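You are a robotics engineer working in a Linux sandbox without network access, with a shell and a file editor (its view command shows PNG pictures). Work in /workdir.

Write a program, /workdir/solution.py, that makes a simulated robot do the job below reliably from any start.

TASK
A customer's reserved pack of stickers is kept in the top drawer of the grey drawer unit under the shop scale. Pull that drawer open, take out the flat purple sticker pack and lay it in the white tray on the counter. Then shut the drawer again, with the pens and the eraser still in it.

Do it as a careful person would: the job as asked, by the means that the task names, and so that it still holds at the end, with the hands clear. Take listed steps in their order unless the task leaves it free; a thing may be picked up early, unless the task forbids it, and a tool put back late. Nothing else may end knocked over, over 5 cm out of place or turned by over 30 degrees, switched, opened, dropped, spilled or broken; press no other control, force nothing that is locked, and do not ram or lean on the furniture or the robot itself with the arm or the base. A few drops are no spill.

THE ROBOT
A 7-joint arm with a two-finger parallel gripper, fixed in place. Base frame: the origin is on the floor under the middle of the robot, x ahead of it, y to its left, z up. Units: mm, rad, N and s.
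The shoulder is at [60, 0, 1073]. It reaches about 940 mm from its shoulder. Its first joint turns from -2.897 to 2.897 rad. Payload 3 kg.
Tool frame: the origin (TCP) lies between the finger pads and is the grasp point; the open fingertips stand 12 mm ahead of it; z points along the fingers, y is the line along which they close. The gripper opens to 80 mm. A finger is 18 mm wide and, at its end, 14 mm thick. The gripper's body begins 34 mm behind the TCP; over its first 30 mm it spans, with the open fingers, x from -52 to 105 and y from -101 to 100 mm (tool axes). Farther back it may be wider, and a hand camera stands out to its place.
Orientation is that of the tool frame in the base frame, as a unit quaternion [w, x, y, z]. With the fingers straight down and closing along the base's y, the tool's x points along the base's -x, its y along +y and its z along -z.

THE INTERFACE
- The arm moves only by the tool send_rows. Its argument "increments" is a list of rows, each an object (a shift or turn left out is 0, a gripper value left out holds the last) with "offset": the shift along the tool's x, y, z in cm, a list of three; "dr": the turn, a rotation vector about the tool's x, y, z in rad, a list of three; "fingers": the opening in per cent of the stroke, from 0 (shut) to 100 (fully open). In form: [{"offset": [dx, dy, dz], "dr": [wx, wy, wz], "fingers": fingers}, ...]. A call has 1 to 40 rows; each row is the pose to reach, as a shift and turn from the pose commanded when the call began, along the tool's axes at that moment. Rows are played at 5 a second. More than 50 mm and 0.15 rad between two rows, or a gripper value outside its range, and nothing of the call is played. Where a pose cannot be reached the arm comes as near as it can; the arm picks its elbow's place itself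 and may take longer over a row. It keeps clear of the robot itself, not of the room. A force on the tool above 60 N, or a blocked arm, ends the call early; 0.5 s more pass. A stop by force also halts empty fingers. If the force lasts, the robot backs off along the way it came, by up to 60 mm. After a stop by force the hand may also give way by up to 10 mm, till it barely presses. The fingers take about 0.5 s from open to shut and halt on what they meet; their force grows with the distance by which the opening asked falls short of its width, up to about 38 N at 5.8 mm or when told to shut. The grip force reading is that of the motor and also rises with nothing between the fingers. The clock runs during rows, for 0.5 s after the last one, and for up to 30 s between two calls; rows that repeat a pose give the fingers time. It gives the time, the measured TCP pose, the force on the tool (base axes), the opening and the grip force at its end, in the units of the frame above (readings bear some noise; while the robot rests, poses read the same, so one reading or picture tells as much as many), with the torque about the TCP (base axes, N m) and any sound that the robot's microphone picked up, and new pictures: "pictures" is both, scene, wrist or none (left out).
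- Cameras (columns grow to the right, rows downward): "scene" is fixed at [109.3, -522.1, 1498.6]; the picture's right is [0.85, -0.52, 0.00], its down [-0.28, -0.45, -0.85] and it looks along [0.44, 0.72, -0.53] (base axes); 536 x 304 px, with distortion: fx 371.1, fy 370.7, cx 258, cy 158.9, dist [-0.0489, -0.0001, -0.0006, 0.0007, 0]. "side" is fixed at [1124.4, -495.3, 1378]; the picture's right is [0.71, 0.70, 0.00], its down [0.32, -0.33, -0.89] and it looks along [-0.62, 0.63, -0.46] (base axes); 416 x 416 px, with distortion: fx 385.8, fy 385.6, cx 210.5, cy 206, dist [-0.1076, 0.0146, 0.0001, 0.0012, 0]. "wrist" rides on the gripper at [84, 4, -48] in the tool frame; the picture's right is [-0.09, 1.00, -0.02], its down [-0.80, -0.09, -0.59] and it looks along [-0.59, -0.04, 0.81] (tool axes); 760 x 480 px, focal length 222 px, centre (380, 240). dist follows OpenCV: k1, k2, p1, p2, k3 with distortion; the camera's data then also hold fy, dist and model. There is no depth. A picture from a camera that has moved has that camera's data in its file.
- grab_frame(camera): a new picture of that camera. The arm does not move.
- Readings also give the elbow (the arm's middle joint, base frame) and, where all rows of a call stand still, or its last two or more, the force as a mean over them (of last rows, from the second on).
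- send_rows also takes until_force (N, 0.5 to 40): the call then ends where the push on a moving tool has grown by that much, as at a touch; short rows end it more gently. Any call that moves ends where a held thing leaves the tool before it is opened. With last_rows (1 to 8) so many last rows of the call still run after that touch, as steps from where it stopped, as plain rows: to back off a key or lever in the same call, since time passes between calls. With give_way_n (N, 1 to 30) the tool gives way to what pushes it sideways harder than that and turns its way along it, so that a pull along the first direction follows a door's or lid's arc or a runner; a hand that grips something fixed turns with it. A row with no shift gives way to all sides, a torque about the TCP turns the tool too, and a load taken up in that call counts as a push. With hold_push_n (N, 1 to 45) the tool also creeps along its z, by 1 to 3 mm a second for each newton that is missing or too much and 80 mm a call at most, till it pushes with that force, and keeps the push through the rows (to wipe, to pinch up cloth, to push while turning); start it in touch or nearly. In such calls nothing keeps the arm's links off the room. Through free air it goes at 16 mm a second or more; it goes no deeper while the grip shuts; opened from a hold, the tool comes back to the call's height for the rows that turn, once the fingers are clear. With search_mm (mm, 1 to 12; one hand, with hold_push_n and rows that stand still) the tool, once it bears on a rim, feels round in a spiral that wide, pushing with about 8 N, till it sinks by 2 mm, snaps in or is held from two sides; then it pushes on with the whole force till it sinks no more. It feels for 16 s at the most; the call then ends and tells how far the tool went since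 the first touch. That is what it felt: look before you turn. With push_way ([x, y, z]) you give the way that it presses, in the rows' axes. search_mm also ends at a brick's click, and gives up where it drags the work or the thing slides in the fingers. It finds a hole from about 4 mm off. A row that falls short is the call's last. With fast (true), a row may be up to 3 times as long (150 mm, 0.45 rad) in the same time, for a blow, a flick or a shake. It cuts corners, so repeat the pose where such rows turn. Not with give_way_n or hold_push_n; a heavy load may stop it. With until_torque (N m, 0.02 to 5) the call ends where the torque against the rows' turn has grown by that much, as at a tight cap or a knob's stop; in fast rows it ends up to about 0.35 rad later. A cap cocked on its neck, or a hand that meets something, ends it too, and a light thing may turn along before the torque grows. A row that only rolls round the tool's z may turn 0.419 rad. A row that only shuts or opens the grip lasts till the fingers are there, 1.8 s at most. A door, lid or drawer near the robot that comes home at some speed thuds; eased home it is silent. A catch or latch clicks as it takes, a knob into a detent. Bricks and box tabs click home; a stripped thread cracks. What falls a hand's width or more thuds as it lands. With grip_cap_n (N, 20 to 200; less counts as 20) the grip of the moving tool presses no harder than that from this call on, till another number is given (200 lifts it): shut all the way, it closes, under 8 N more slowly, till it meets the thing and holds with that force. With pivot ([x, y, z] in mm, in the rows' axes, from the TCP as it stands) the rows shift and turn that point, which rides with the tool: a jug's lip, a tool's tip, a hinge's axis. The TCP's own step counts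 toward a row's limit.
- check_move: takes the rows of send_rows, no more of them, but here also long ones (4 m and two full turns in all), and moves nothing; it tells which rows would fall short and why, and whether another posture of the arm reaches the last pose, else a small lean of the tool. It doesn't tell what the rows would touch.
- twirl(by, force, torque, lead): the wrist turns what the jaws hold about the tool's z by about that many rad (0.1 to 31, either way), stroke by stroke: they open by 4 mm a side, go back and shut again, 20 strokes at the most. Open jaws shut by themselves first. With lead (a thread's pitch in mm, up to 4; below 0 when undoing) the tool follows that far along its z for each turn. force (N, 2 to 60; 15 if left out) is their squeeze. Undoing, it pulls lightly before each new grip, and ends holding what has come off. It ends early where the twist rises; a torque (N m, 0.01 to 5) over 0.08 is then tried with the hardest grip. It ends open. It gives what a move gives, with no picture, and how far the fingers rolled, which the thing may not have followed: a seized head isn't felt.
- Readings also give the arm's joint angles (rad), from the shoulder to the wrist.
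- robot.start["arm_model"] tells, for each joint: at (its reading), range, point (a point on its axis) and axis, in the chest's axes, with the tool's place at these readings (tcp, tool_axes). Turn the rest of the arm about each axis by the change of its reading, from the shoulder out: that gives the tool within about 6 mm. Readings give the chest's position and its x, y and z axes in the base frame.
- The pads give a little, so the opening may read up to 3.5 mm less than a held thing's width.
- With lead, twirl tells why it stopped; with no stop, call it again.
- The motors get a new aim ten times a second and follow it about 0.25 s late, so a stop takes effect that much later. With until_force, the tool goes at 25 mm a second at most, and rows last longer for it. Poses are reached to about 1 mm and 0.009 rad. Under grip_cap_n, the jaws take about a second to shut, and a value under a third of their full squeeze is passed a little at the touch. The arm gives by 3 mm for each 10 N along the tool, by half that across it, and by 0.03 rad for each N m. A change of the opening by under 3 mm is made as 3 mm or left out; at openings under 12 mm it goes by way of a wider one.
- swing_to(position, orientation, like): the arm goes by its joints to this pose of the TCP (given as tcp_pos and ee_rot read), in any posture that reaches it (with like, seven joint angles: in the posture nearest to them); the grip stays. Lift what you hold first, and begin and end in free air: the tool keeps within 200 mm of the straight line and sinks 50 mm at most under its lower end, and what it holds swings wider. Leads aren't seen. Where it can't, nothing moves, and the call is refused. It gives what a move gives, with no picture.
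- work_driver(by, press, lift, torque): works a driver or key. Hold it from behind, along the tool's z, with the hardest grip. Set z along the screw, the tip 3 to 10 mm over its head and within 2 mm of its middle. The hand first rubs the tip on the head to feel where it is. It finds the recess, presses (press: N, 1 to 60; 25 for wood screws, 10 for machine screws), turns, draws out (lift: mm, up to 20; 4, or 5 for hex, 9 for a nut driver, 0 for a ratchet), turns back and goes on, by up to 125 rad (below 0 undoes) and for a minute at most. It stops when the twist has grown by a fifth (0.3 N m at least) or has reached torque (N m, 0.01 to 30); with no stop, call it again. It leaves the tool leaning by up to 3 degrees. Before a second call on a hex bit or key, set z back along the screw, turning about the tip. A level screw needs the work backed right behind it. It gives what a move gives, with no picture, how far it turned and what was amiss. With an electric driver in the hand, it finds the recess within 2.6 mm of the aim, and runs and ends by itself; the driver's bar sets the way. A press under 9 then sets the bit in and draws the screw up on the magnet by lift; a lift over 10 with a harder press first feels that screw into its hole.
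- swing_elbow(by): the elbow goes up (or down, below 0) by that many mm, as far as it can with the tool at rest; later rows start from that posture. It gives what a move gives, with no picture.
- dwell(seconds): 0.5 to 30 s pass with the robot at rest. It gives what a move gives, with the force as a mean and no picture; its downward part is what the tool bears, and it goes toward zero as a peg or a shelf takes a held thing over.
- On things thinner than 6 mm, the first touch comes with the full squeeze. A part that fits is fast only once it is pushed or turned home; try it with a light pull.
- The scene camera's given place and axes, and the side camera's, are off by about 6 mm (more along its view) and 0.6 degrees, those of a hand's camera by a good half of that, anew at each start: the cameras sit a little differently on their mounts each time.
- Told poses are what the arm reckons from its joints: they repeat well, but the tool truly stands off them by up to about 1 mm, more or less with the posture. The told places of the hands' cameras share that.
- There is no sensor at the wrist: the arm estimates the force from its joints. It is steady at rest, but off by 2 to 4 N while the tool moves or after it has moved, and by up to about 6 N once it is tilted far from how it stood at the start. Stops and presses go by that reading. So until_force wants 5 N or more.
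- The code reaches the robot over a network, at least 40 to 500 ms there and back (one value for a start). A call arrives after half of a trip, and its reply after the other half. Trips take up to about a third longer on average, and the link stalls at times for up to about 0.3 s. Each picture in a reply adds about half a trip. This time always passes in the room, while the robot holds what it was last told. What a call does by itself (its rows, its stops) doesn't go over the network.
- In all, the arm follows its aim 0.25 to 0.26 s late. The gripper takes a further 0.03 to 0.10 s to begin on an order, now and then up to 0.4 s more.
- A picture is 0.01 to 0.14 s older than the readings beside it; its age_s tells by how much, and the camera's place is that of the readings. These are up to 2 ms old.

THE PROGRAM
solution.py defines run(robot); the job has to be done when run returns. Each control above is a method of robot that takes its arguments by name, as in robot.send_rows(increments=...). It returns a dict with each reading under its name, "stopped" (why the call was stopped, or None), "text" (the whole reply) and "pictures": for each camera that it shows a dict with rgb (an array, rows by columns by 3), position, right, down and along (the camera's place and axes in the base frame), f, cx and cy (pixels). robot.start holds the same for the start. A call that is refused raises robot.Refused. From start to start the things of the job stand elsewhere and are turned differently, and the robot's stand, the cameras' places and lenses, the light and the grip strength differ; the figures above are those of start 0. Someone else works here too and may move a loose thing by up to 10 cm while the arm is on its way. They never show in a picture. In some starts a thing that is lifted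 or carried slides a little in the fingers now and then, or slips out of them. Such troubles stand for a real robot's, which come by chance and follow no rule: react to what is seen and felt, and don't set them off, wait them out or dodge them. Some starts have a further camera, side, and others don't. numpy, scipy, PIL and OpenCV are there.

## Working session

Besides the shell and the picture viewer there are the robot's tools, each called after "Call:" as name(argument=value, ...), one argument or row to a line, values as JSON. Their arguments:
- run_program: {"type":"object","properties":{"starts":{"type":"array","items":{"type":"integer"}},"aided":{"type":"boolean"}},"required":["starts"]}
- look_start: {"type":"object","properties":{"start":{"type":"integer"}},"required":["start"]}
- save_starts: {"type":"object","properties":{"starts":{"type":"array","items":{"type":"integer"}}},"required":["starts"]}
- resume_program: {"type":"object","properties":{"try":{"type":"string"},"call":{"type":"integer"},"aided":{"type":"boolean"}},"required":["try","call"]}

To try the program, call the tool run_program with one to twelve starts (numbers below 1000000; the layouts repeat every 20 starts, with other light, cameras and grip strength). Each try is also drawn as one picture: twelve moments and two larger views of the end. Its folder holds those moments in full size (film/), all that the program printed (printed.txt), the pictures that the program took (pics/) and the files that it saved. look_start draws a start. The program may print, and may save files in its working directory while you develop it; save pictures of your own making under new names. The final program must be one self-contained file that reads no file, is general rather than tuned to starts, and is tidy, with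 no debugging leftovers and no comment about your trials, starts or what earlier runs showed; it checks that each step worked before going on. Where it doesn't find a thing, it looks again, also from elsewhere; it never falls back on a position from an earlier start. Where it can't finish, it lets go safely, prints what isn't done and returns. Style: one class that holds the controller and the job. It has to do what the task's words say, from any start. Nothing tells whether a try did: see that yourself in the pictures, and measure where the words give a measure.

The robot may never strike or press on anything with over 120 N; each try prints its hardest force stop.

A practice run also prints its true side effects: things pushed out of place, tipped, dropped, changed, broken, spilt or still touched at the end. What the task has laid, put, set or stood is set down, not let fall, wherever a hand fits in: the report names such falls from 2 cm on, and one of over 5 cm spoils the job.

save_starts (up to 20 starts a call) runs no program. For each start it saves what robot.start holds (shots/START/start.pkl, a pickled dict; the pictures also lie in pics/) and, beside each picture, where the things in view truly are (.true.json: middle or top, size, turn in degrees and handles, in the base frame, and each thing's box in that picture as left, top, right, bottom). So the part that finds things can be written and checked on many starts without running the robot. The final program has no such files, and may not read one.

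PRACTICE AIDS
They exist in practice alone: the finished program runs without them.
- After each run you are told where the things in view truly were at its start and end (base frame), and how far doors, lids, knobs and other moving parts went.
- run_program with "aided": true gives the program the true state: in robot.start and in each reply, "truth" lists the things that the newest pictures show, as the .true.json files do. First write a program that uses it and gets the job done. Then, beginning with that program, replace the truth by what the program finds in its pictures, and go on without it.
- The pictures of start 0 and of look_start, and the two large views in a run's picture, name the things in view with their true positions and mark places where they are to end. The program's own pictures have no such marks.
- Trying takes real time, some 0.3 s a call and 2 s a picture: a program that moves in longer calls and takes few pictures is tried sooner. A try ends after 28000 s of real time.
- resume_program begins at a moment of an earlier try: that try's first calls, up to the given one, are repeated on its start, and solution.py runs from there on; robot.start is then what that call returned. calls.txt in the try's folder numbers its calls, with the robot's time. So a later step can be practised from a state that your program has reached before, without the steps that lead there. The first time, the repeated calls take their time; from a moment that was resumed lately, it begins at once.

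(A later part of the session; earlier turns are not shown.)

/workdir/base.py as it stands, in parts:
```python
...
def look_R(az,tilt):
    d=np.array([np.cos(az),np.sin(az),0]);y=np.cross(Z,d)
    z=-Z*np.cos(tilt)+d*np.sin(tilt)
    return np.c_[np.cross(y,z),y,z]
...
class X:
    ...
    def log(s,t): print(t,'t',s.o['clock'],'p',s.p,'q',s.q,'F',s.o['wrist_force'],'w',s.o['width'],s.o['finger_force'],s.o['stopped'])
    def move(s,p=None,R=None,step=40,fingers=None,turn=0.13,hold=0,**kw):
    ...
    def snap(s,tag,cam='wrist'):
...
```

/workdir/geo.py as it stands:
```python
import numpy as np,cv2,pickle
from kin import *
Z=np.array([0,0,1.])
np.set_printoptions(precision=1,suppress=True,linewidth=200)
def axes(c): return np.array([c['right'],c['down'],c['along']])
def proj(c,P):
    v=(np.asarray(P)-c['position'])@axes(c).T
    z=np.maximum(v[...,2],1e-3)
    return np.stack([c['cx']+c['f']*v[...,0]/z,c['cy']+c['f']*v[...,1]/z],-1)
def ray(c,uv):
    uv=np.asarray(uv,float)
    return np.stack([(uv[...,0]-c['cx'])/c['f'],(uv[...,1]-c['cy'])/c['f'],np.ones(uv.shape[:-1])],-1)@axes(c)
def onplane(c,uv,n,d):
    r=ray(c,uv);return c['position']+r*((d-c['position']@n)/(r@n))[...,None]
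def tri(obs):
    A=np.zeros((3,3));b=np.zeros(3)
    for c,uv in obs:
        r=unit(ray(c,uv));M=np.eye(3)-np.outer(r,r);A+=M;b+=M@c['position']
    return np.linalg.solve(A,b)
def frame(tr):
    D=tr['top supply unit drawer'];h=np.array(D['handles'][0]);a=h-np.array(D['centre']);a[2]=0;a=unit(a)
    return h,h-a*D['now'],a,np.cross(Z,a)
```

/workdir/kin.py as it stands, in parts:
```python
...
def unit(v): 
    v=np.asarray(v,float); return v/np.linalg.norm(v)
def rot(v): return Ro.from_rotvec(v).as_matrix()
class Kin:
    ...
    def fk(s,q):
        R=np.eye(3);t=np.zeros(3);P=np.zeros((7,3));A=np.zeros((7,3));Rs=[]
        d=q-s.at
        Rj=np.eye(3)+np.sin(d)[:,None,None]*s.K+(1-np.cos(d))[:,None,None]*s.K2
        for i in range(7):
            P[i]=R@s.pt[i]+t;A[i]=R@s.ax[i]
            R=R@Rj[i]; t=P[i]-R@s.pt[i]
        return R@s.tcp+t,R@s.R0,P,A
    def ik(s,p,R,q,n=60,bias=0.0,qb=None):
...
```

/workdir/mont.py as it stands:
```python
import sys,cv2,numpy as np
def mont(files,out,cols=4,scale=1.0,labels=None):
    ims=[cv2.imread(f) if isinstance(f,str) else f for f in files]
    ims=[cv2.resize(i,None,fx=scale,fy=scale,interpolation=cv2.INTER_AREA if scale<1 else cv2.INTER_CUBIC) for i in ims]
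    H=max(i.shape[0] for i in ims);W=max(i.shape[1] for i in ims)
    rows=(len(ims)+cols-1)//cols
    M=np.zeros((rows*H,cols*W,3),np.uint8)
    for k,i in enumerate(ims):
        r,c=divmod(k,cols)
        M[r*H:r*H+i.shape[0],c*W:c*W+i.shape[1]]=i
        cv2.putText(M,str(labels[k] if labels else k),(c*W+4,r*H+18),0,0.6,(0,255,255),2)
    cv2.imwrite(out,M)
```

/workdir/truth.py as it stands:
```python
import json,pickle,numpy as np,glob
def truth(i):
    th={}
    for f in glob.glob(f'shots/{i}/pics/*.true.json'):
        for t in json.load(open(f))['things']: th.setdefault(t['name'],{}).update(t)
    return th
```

View /workdir/v/over.png

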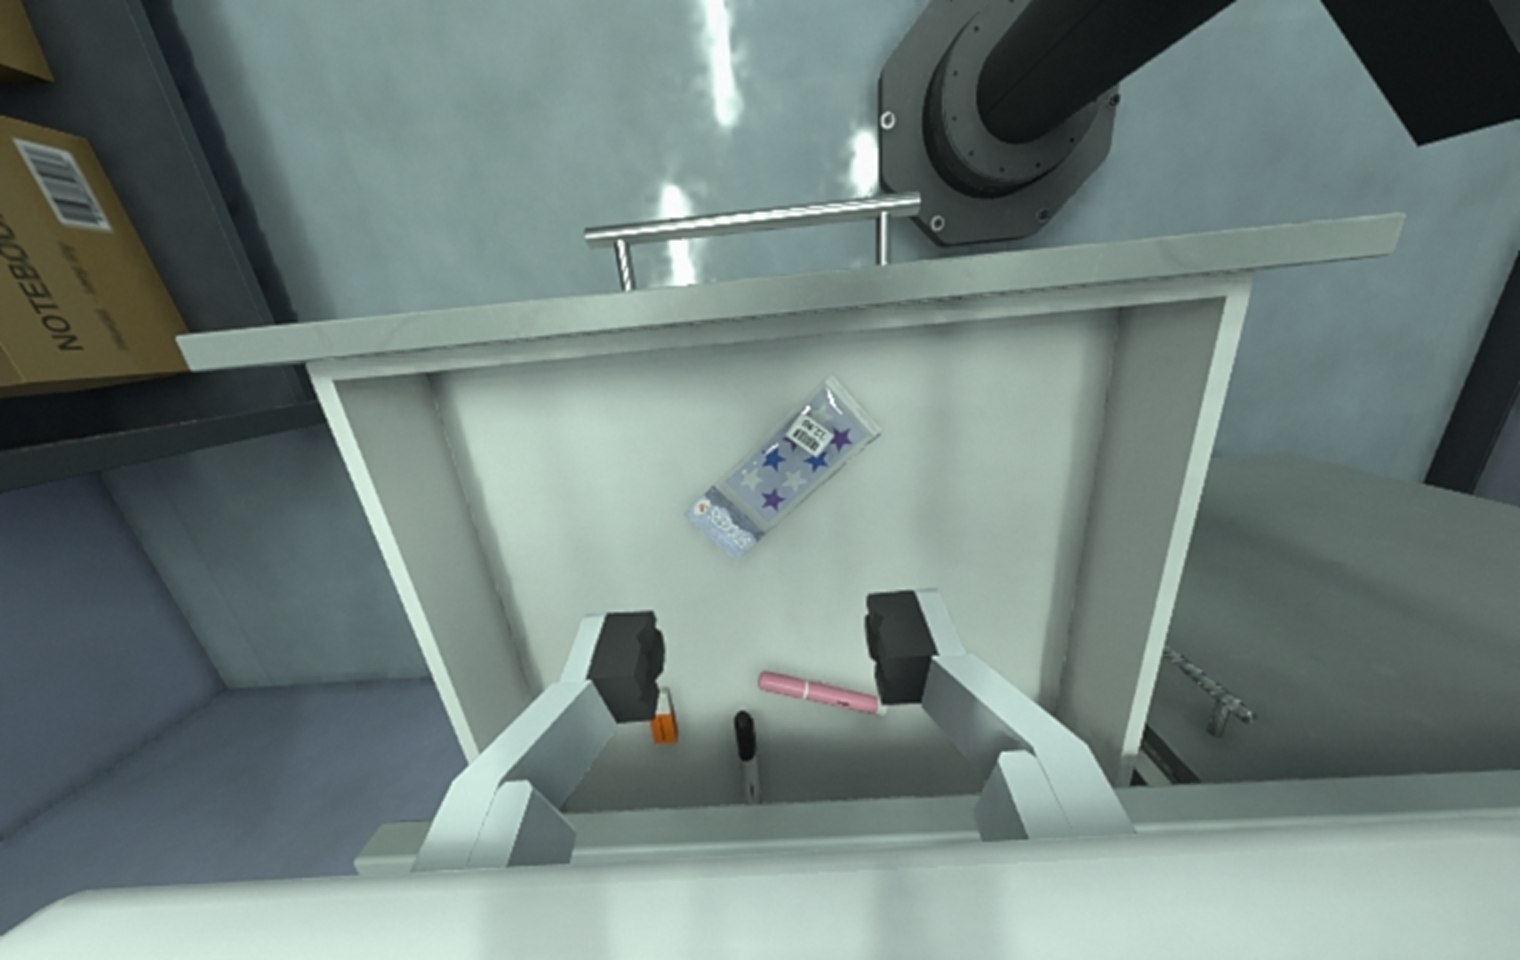

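```bash
cd /workdir && python -c "
from geo import *
S={};
for c in pickle.load(open('runs/003_start0/shots.pkl','rb')):
    if c['rgb'].shape[1]==760: S[c['tag']+('2' if c['tag'] in S else '')]=c
c=S['over'];c2=S['over2'];h,h0,a,s=frame(c['truth'])
F=lambda p,o=h:np.array([(p-o)@a,(p-o)@s,(p-o)[2]])
H=lambda u,v:(u/2-.25,v/2-.25)
print('floor corners',[F(onplane(c,H(*uv),Z,764)) for uv in[(428,375),(1120,310),(530,700),(1058,710)]])
print('floor corners2',[F(onplane(c2,uv,Z,764)) for uv in[(68,112),(706,36)]])
for z in(30,40,50):
  print('wall top',z,[F(onplane(c,H(*uv),Z,800+z)) for uv in[(332,381),(1226,297),(307,362),(1252,280),(1125,745)]],[F(onplane(c2,uv,Z,800+z)) for uv in[(0,200),(215,380),(759,180),(587,350)]])
print('panel top',[F(onplane(c,H(*uv),Z,868)) for uv in[(178,338),(191,370),(1405,213),(1394,250)]])
print('counter edge',F(tri([(c,H(355,862)),(c2,(134,437))]),h0),F(tri([(c,H(383,822)),(c2,(150,410))]),h0),F(tri([(c,H(355,862)),(S['v1'],(222,331))]),h0))
print('pack',[F(onplane(c,H(*uv),Z,771)) for uv in[(832,376),(882,433),(737,559),(683,515)]],F(np.array(c['truth']['sticker pack']['centre'])))
print('plate',onplane(c,H(1420,146),Z,740))
for i,uvs in((13,[(178,84),(362,95)]),(1,[(103,158),(265,152)])):
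    d=pickle.load(open(f'shots/{i}/start.pkl','rb'))['pictures']['wrist']
    print([onplane(d,uv,Z,740) for uv in uvs])
"

```

```text
floor corners [array([-70.9, 251. , -36. ]), array([ -72.4, -252.2,  -36. ]), array([-380.3,  254.6,  -36. ]), array([-433. , -252.2,  -36. ])]
floor corners2 [array([-74. , 247.6, -36. ]), array([ -72.2, -249.8,  -36. ])]
wall top 30 [array([-67.3, 260.8,  30. ]), array([ -69. , -260.9,   30. ]), array([-55.1, 271.3,  30. ]), array([ -61.4, -272.9,   30. ]), array([-400.7, -260.5,   30. ])] [array([-119.6,  264.4,   30. ]), array([-409.4,  265.9,   30. ]), array([-159. , -273.4,   30. ]), array([-393.5, -256.9,   30. ])]
wall top 40 [array([-67.1, 251. ,  40. ]), array([ -68.7, -251.4,   40. ]), array([-55.4, 261.2,  40. ]), array([ -61.4, -263. ,   40. ]), array([-388.3, -251.1,   40. ])] [array([-116.6,  246.3,   40. ]), array([-386.9,  247.7,   40. ]), array([-153.3, -255.4,   40. ]), array([-372.1, -239.9,   40. ])]
wall top 50 [array([-67. , 241.2,  50. ]), array([ -68.5, -242. ,   50. ]), array([-55.7, 251. ,  50. ]), array([ -61.4, -253.1,   50. ]), array([-375.8, -241.6,   50. ])] [array([-113.6,  228.2,   50. ]), array([-364.4,  229.5,   50. ]), array([-147.7, -237.3,   50. ]), array([-350.7, -223. ,   50. ])]
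panel top [array([-38.6, 293.9,  68. ]), array([-54.4, 295.2,  68. ]), array([ -39.4, -296.2,   68. ]), array([ -54.5, -296.6,   68. ])]
counter edge [ -7.9 311.9  97.1] [ -6.6 313.3  71.3] [ -6.4 309.9  97.4]
pack [array([-98.5, -48.5, -29. ]), array([-144. ,  -84.3,  -29. ]), array([-240.8,   36.5,  -29. ]), array([-197.4,   75.6,  -29. ])] [-173.2   -5.1  -29. ]
plate [225.5 170.7 740. ]
[array([ 160.7, -126.2,  740. ]), array([157.4, 224.8, 740. ])]
[array([ 160.3, -132.5,  740. ]), array([158.1, 225.8, 740. ])]
```

```bash
cd /workdir && python -c "
from geo import *
from mont import mont
ims=[]
for i in range(20):
    d=pickle.load(open(f'shots/{i}/start.pkl','rb'));m=d['arm_model'];print(i,m['point'][0],m['range'][0],end='; ')
    g=np.mgrid[400:-400:-3,400:-400:-3].transpose(1,2,0);P=np.dstack([g,np.full(g.shape[:2],740)]).astype(float)
    best=None
    for n,c in d['pictures'].items():
        v=(P-c['position'])@axes(c).T;x=v[...,:2]/np.maximum(v[...,2:],1);r2=(x**2).sum(-1,keepdims=True)
        k=c.get('dist',[0,0]);x=x*(1+k[0]*np.minimum(r2,1.5)+k[1]*np.minimum(r2,1.5)**2)
        uv=(x*c['f']+[c['cx'],c['cy']]).astype(np.float32)
        im=cv2.remap(c['rgb'][...,::-1],uv[...,0],uv[...,1],cv2.INTER_LINEAR)
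        sc=(im[60:200,60:200].sum(-1)>0).mean()-0.1*(n=='wrist')
        if best is None or sc>best[0]:best=(sc,im)
    im=np.clip(best[1]*1.8,0,255).astype(np.uint8)
    for t in(-200,0,200):
        k=int((400-t)/3);im[k,::4]=(0,0,255);im[::4,k]=(0,0,255)
    ims.append(im)
mont(ims,'v/m.png',5)
"

```

```text
0 [60.0, 0.0, 0.0] [-2.86234, 2.86234]; 1 [60.0, 0.0, 0.0] [-2.86234, 2.86234]; 2 [60.0, 0.0, 0.0] [-2.86234, 2.86234]; 3 [60.0, 0.0, 0.0] [-2.86234, 2.86234]; 4 [60.0, 0.0, 0.0] [-2.86234, 2.86234]; 5 [60.0, 0.0, 0.0] [-2.86234, 2.86234]; 6 [60.0, 0.0, 0.0] [-2.86234, 2.86234]; 7 [60.0, 0.0, 0.0] [-2.86234, 2.86234]; 8 [60.0, 0.0, 0.0] [-2.86234, 2.86234]; 9 [60.0, 0.0, 0.0] [-2.86234, 2.86234]; 10 [60.0, 0.0, 0.0] [-2.86234, 2.86234]; 11 [60.0, 0.0, 0.0] [-2.86234, 2.86234]; 12 [60.0, 0.0, 0.0] [-2.86234, 2.86234]; 13 [60.0, 0.0, 0.0] [-2.86234, 2.86234]; 14 [60.0, 0.0, 0.0] [-2.86234, 2.86234]; 15 [60.0, 0.0, 0.0] [-2.86234, 2.86234]; 16 [60.0, 0.0, 0.0] [-2.86234, 2.86234]; 17 [60.0, 0.0, 0.0] [-2.86234, 2.86234]; 18 [60.0, 0.0, 0.0] [-2.86234, 2.86234]; 19 [60.0, 0.0, 0.0] [-2.86234, 2.86234]; 
```

View /workdir/v/m.png

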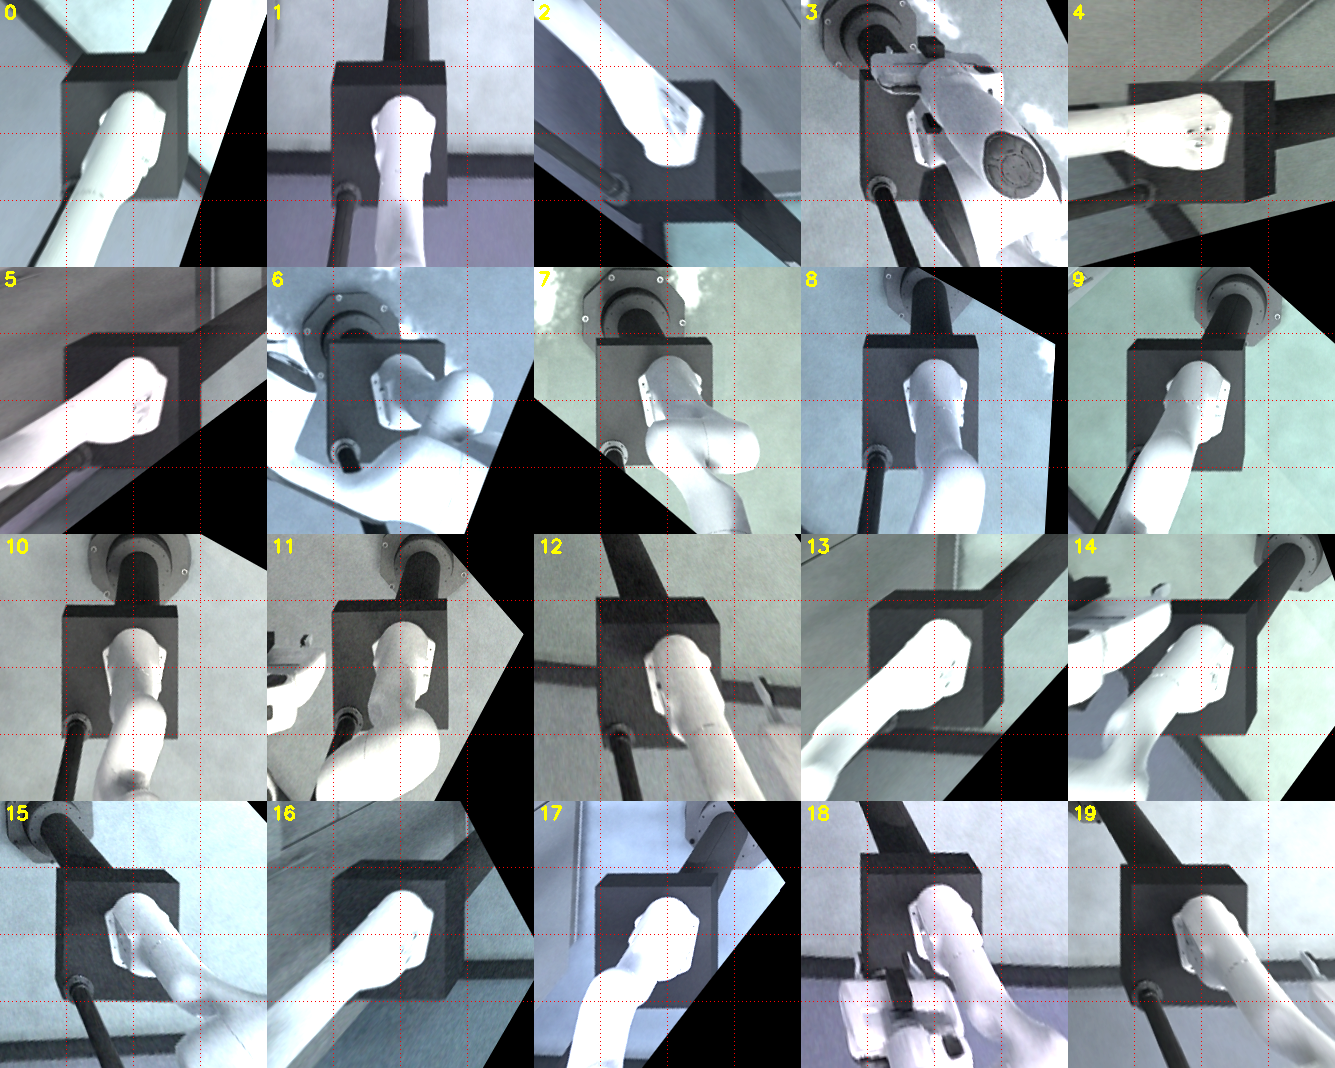

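```bash
cd /workdir && cat > an2.py <<'E'
from geo import *
from truth import *
np.set_printoptions(precision=2)
def grasp_R(a,yaw,pitch,side):
    z=-a*np.cos(pitch)-Z*np.sin(pitch)
    y=(Z*np.cos(pitch)-a*np.sin(pitch))
    z=rot(y*yaw)@z
    y=y*side
    return np.c_[np.cross(y,z),y,z]
for i in range(20):
    th=truth(i);d=pickle.load(open(f'shots/{i}/start.pkl','rb'));k=Kin(d)
    h,h0,a,s=frame(th)
    g=np.mgrid[-205:156:5,-135:216:5].reshape(2,-1).T;P=np.c_[g,np.zeros(len(g))]-h0
    m=np.abs(P@s)<297+15
    lim=(P@a)[m].min()+38 if m.any() else 999
    print(i,'max open %.0f'%lim)
    L=min(lim-30,440)
    for pitch,yaw in((25,0),(25,15)):
        R=grasp_R(a,np.radians(yaw),np.radians(pitch),-1)
        w=h0-R[:,2]*207
        q,e=k.ik(h0,R,np.array([np.arctan2(w[1],w[0]-60)-0.2,0.5,0.2,2.0,1.5,0.7,1.5]),80,0.1);q0=q
        for o in np.linspace(0,L+50,20): q,e=k.ik(h0+a*o,R,q,12)
        P=k.fk(q)[2]
        print('   ',q0,q,'%.3f'%e,'wrist r %.0f flange r %.0f'%(np.hypot(P[5][0]-60,P[5][1]),np.hypot(*(h0+a*o-R[:,2]*207-[60,0,0])[:2])))
E
python an2.py
```

```text
0 max open 664
    [-0.44  1.11  0.72  1.48  1.62  0.3   2.08] [-1.36  0.59  0.52  2.35  1.22  0.92  1.95] 0.000 wrist r 413 flange r 448
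    [-0.09  1.    0.14  1.42  1.57  0.85  2.08] [-0.59  0.62 -0.26  2.17  1.21  1.41  2.01] 0.000 wrist r 463 flange r 501
1 max open 999
    [0.35 1.09 0.61 1.47 1.58 0.4  2.08] [-0.47  0.63  0.37  2.23  1.19  1.01  1.98] 0.000 wrist r 444 flange r 483
    [0.69 1.04 0.06 1.38 1.57 0.93 2.08] [ 0.27  0.73 -0.4   2.04  1.25  1.53  2.01] 0.000 wrist r 497 flange r 535
2 max open 999
    [-1.17  1.01  0.48  1.55  1.58  0.55  2.08] [-1.86  0.67  0.17  2.07  1.13  1.17  2.03] 0.000 wrist r 488 flange r 533
    [-0.84  1.02 -0.04  1.42  1.57  1.05  2.08] [-1.18  0.88 -0.59  1.85  1.27  1.73  2.01] 0.000 wrist r 543 flange r 583
3 max open 501
    [-0.03  0.88  0.48  1.72  2.53  0.45  1.58] [-0.78  0.3   0.13  2.88  1.72  1.1   1.52] 0.000 wrist r 240 flange r 234
    [-0.27  1.03  0.76  1.7   1.83  0.35  1.99] [-1.23  0.4   0.53  2.78  1.3   0.97  1.76] 0.000 wrist r 273 flange r 287
4 max open 502
    [0.05 0.8  0.36 1.84 2.75 0.55 1.52] [-0.59  0.3  -0.12  3.04  1.84  1.22  1.37] 0.013 wrist r 179 flange r 157
    [-0.26  0.95  0.69  1.79  2.16  0.41  1.77] [-1.14  0.34  0.36  2.94  1.46  1.02  1.58] 0.000 wrist r 213 flange r 210
5 max open 999
    [0.42 1.02 0.02 1.41 1.57 0.95 2.08] [ 0.05  1.1  -0.59  1.43  1.44  1.77  2.08] 0.059 wrist r 625 flange r 680
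    [ 0.56  1.18 -0.3   1.16  1.56  1.36  2.08] [ 0.09  1.36 -0.85  1.08  1.54  2.1   2.08] 0.150 wrist r 674 flange r 728
6 max open 492
    [0.26 0.8  0.34 1.83 2.77 0.54 1.52] [-0.37  0.29 -0.13  3.04  1.88  1.23  1.37] 0.048 wrist r 180 flange r 149
    [-0.07  0.95  0.69  1.78  2.19  0.41  1.76] [-0.94  0.33  0.38  2.96  1.5   1.02  1.56] 0.000 wrist r 208 flange r 203
7 max open 474
    [-1.28  0.8   0.57  1.94  2.05  0.54  1.79] [-1.99  0.45  0.1   2.49  1.17  1.16  1.8 ] 0.000 wrist r 371 flange r 401
    [-1.23  0.81  0.46  1.9   1.59  0.72  2.08] [-1.87  0.52  0.01  2.35  0.93  1.3   1.94] 0.000 wrist r 413 flange r 450
8 max open 421
    [0.17 0.68 0.39 2.1  2.77 0.67 1.48] [-0.44  0.31 -0.15  3.04  1.78  1.22  1.34] 0.060 wrist r 178 flange r 147
    [-0.07  0.78  0.6   2.04  2.26  0.58  1.73] [-0.78  0.32  0.17  2.97  1.44  1.07  1.54] 0.000 wrist r 203 flange r 200
9 max open 337
    [-0.45  0.55  0.48  2.36  2.32  0.77  1.6 ] [-1.    0.31 -0.    2.8   1.39  1.14  1.6 ] 0.000 wrist r 269 flange r 280
    [-0.51  0.6   0.48  2.3   1.86  0.8   1.91] [-1.01  0.36  0.02  2.69  1.1   1.18  1.79] 0.000 wrist r 307 flange r 331
10 max open 391
    [0.1  0.61 0.41 2.22 2.78 0.73 1.47] [-0.5   0.27 -0.14  3.04  1.77  1.2   1.34] 0.128 wrist r 182 flange r 139
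    [-0.12  0.7   0.58  2.17  2.29  0.65  1.71] [-0.77  0.29  0.12  3.    1.44  1.09  1.54] 0.000 wrist r 195 flange r 192
11 max open 524
    [-0.14  0.86  0.49  1.75  2.51  0.45  1.59] [-0.91  0.27  0.13  2.88  1.67  1.1   1.56] 0.000 wrist r 243 flange r 240
    [-0.38  1.01  0.76  1.72  1.82  0.36  2.  ] [-1.34  0.37  0.52  2.78  1.26  0.99  1.79] 0.000 wrist r 277 flange r 294
12 max open 999
    [0.13 0.88 0.47 1.8  1.7  0.63 2.06] [-0.48  0.66  0.04  2.09  1.07  1.28  1.97] 0.000 wrist r 483 flange r 527
    [ 0.48  0.88 -0.    1.69  1.56  1.07  2.08] [ 0.05  0.85 -0.52  1.87  1.13  1.71  1.95] 0.000 wrist r 536 flange r 575
13 max open 460
    [0.4  1.   0.67 1.62 2.07 0.33 1.79] [-0.48  0.42  0.43  2.59  1.44  0.97  1.77] 0.000 wrist r 340 flange r 358
    [0.48 0.95 0.49 1.63 1.57 0.59 2.08] [-0.3   0.46  0.25  2.47  1.14  1.13  1.96] 0.000 wrist r 378 flange r 411
14 max open 999
    [-0.45  1.1   0.52  1.39  1.57  0.44  2.08] [-1.27  0.64  0.32  2.19  1.23  1.03  1.99] 0.000 wrist r 455 flange r 494
    [-0.16  1.09  0.02  1.28  1.57  0.95  2.08] [-0.56  0.76 -0.44  2.    1.29  1.56  2.03] 0.000 wrist r 507 flange r 546
15 max open 418
    [0.44 0.91 0.63 1.77 2.03 0.42 1.82] [-0.29  0.44  0.35  2.54  1.41  1.01  1.8 ] 0.000 wrist r 356 flange r 378
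    [0.54 0.88 0.46 1.75 1.58 0.67 2.08] [-0.09  0.48  0.15  2.41  1.14  1.18  1.98] 0.000 wrist r 396 flange r 431
16 max open 999
    [0.16 0.73 0.42 2.03 1.73 0.74 1.96] [-0.42  0.68 -0.06  2.04  0.97  1.4   1.93] 0.000 wrist r 497 flange r 541
    [ 0.51  0.75 -0.02  1.92  1.53  1.13  2.08] [ 0.    0.85 -0.5   1.83  0.99  1.75  1.9 ] 0.000 wrist r 548 flange r 585
17 max open 999
    [0.35 1.07 0.66 1.52 1.74 0.35 2.04] [-0.49  0.56  0.39  2.37  1.27  0.99  1.9 ] 0.000 wrist r 405 flange r 437
    [0.63 0.99 0.19 1.48 1.57 0.82 2.08] [ 0.08  0.61 -0.18  2.2   1.18  1.37  1.99] 0.000 wrist r 453 flange r 489
18 max open 999
    [0.24 1.01 0.59 1.62 1.65 0.47 2.08] [-0.49  0.63  0.25  2.2   1.13  1.11  1.97] 0.000 wrist r 453 flange r 494
    [0.59 0.96 0.07 1.53 1.57 0.97 2.08] [ 0.18  0.76 -0.44  2.    1.18  1.59  1.98] 0.000 wrist r 506 flange r 545
19 max open 999
    [0.48 1.03 0.32 1.43 1.57 0.64 2.08] [-0.14  0.71 -0.01  1.96  1.21  1.27  2.06] 0.000 wrist r 516 flange r 563
    [ 0.72  1.1  -0.11  1.26  1.56  1.11  2.08] [ 0.43  0.99 -0.7   1.73  1.38  1.83  2.06] 0.000 wrist r 570 flange r 614
```

```bash
cd /workdir && cat > e2.py <<'E'
def run(robot):
    x=X(robot)
    D=x.truth['top supply unit drawer'];h=np.array(D['handles'][0]);a=h-np.array(D['centre']);a[2]=0;a=unit(a);h0=h-a*D['now']
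    s=np.cross(Z,a);az=np.arctan2(-a[1],-a[0]);S=np.array([60,0,0.])
    pol=lambda t,r,z:S+[r*np.cos(t),r*np.sin(t),z]
    azof=lambda p:np.arctan2(p[1],p[0]-60)
    az0=azof(x.p)
    d=-1 if az0>0.2 else 1
    for k in range(3):
        t=az0+d*k*0.6
        x.move(pol(t,410,(1280,1150,1280)[k]),look_R(t,0.15),step=48,turn=0.145);x.log('survey');x.snap(f's{k}')
    v=h+a*130+s*20+Z*190
    x.move(v,look_R(az,0.15));x.log('h0');x.snap('h0')
    R=grasp_R(a,0,np.radians(15),1);g=h+s*40
    x.move(g+a*150+Z*150,R);x.log('h1');x.snap('h1')
    x.move(g-R[:,2]*100,R);x.log('h2');x.snap('h2')
    x.move(g-R[:,2]*25,R,step=20,fingers=50)
    x.move(g+R[:,2]*2,R,step=5,until_force=10);x.log('at')
    x.move(fingers=0);x.log('shut')
    G=np.mgrid[-205:156:5,-135:216:5].reshape(2,-1).T;P=np.c_[G,np.zeros(len(G))]-h0
    m=np.abs(P@s)<297+15
    lim=(P@a)[m].min()+38 if m.any() else 999
    L=min(lim-35,400)
    # deliberately off by 1.5 degrees
    a2=rot(Z*0.026)@a;p0=x.p
    d=x.R.T@(a2*(L-D['now']+40))/10
    print('check',x.r.check_move(increments=[dict(offset=list(d*i/20)) for i in range(1,21)]))
    x.move(x.p+a2*(L-D['now']),step=12,give_way_n=8);x.log('pull');print('pulled',(x.p-p0)@a,(x.p-p0)@s,(x.p-p0)[2],L-D['now'],Ro.from_matrix(x.R@R.T).as_rotvec());print(x.o['text'][-200:])
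    h=h+a*((x.p-p0)@a)
    x.move(fingers=50);x.move(x.p-R[:,2]*35,step=15);x.log('back')
    x.move(x.p+Z*120+a*0);x.log('up')
    x.move(h+s*40-a*80+Z*260,fingers=100);x.log('up')
    x.move(h-a*150+Z*230,look_R(az,-0.3));x.log('over');x.snap('d0')
    print('truth',x.truth.get('sticker pack'))
    if 'sticker pack' in x.truth:
        P=x.truth['sticker pack'];c=np.array(P['centre']);t=np.radians(P['yaw']+90)
        t=azof(c)+(t-azof(c)+np.pi/2)%np.pi-np.pi/2
        x.move(c+Z*150,look_R(t,0));x.log('above');x.snap('d1')
    x.move(np.r_[x.p[:2],h[2]+330])
    T=x.truth['weighing tray'];c=np.array(T.get('top',T.get('centre')));t=azof(c);r=np.linalg.norm((c-S)[:2])
    x.move(pol(t,min(r-50,700),h[2]+330),look_R(t,0));x.log('tray');x.snap('t0')
E
cat kin.py base.py e2.py > solution.py
```

```text
(no output)
```

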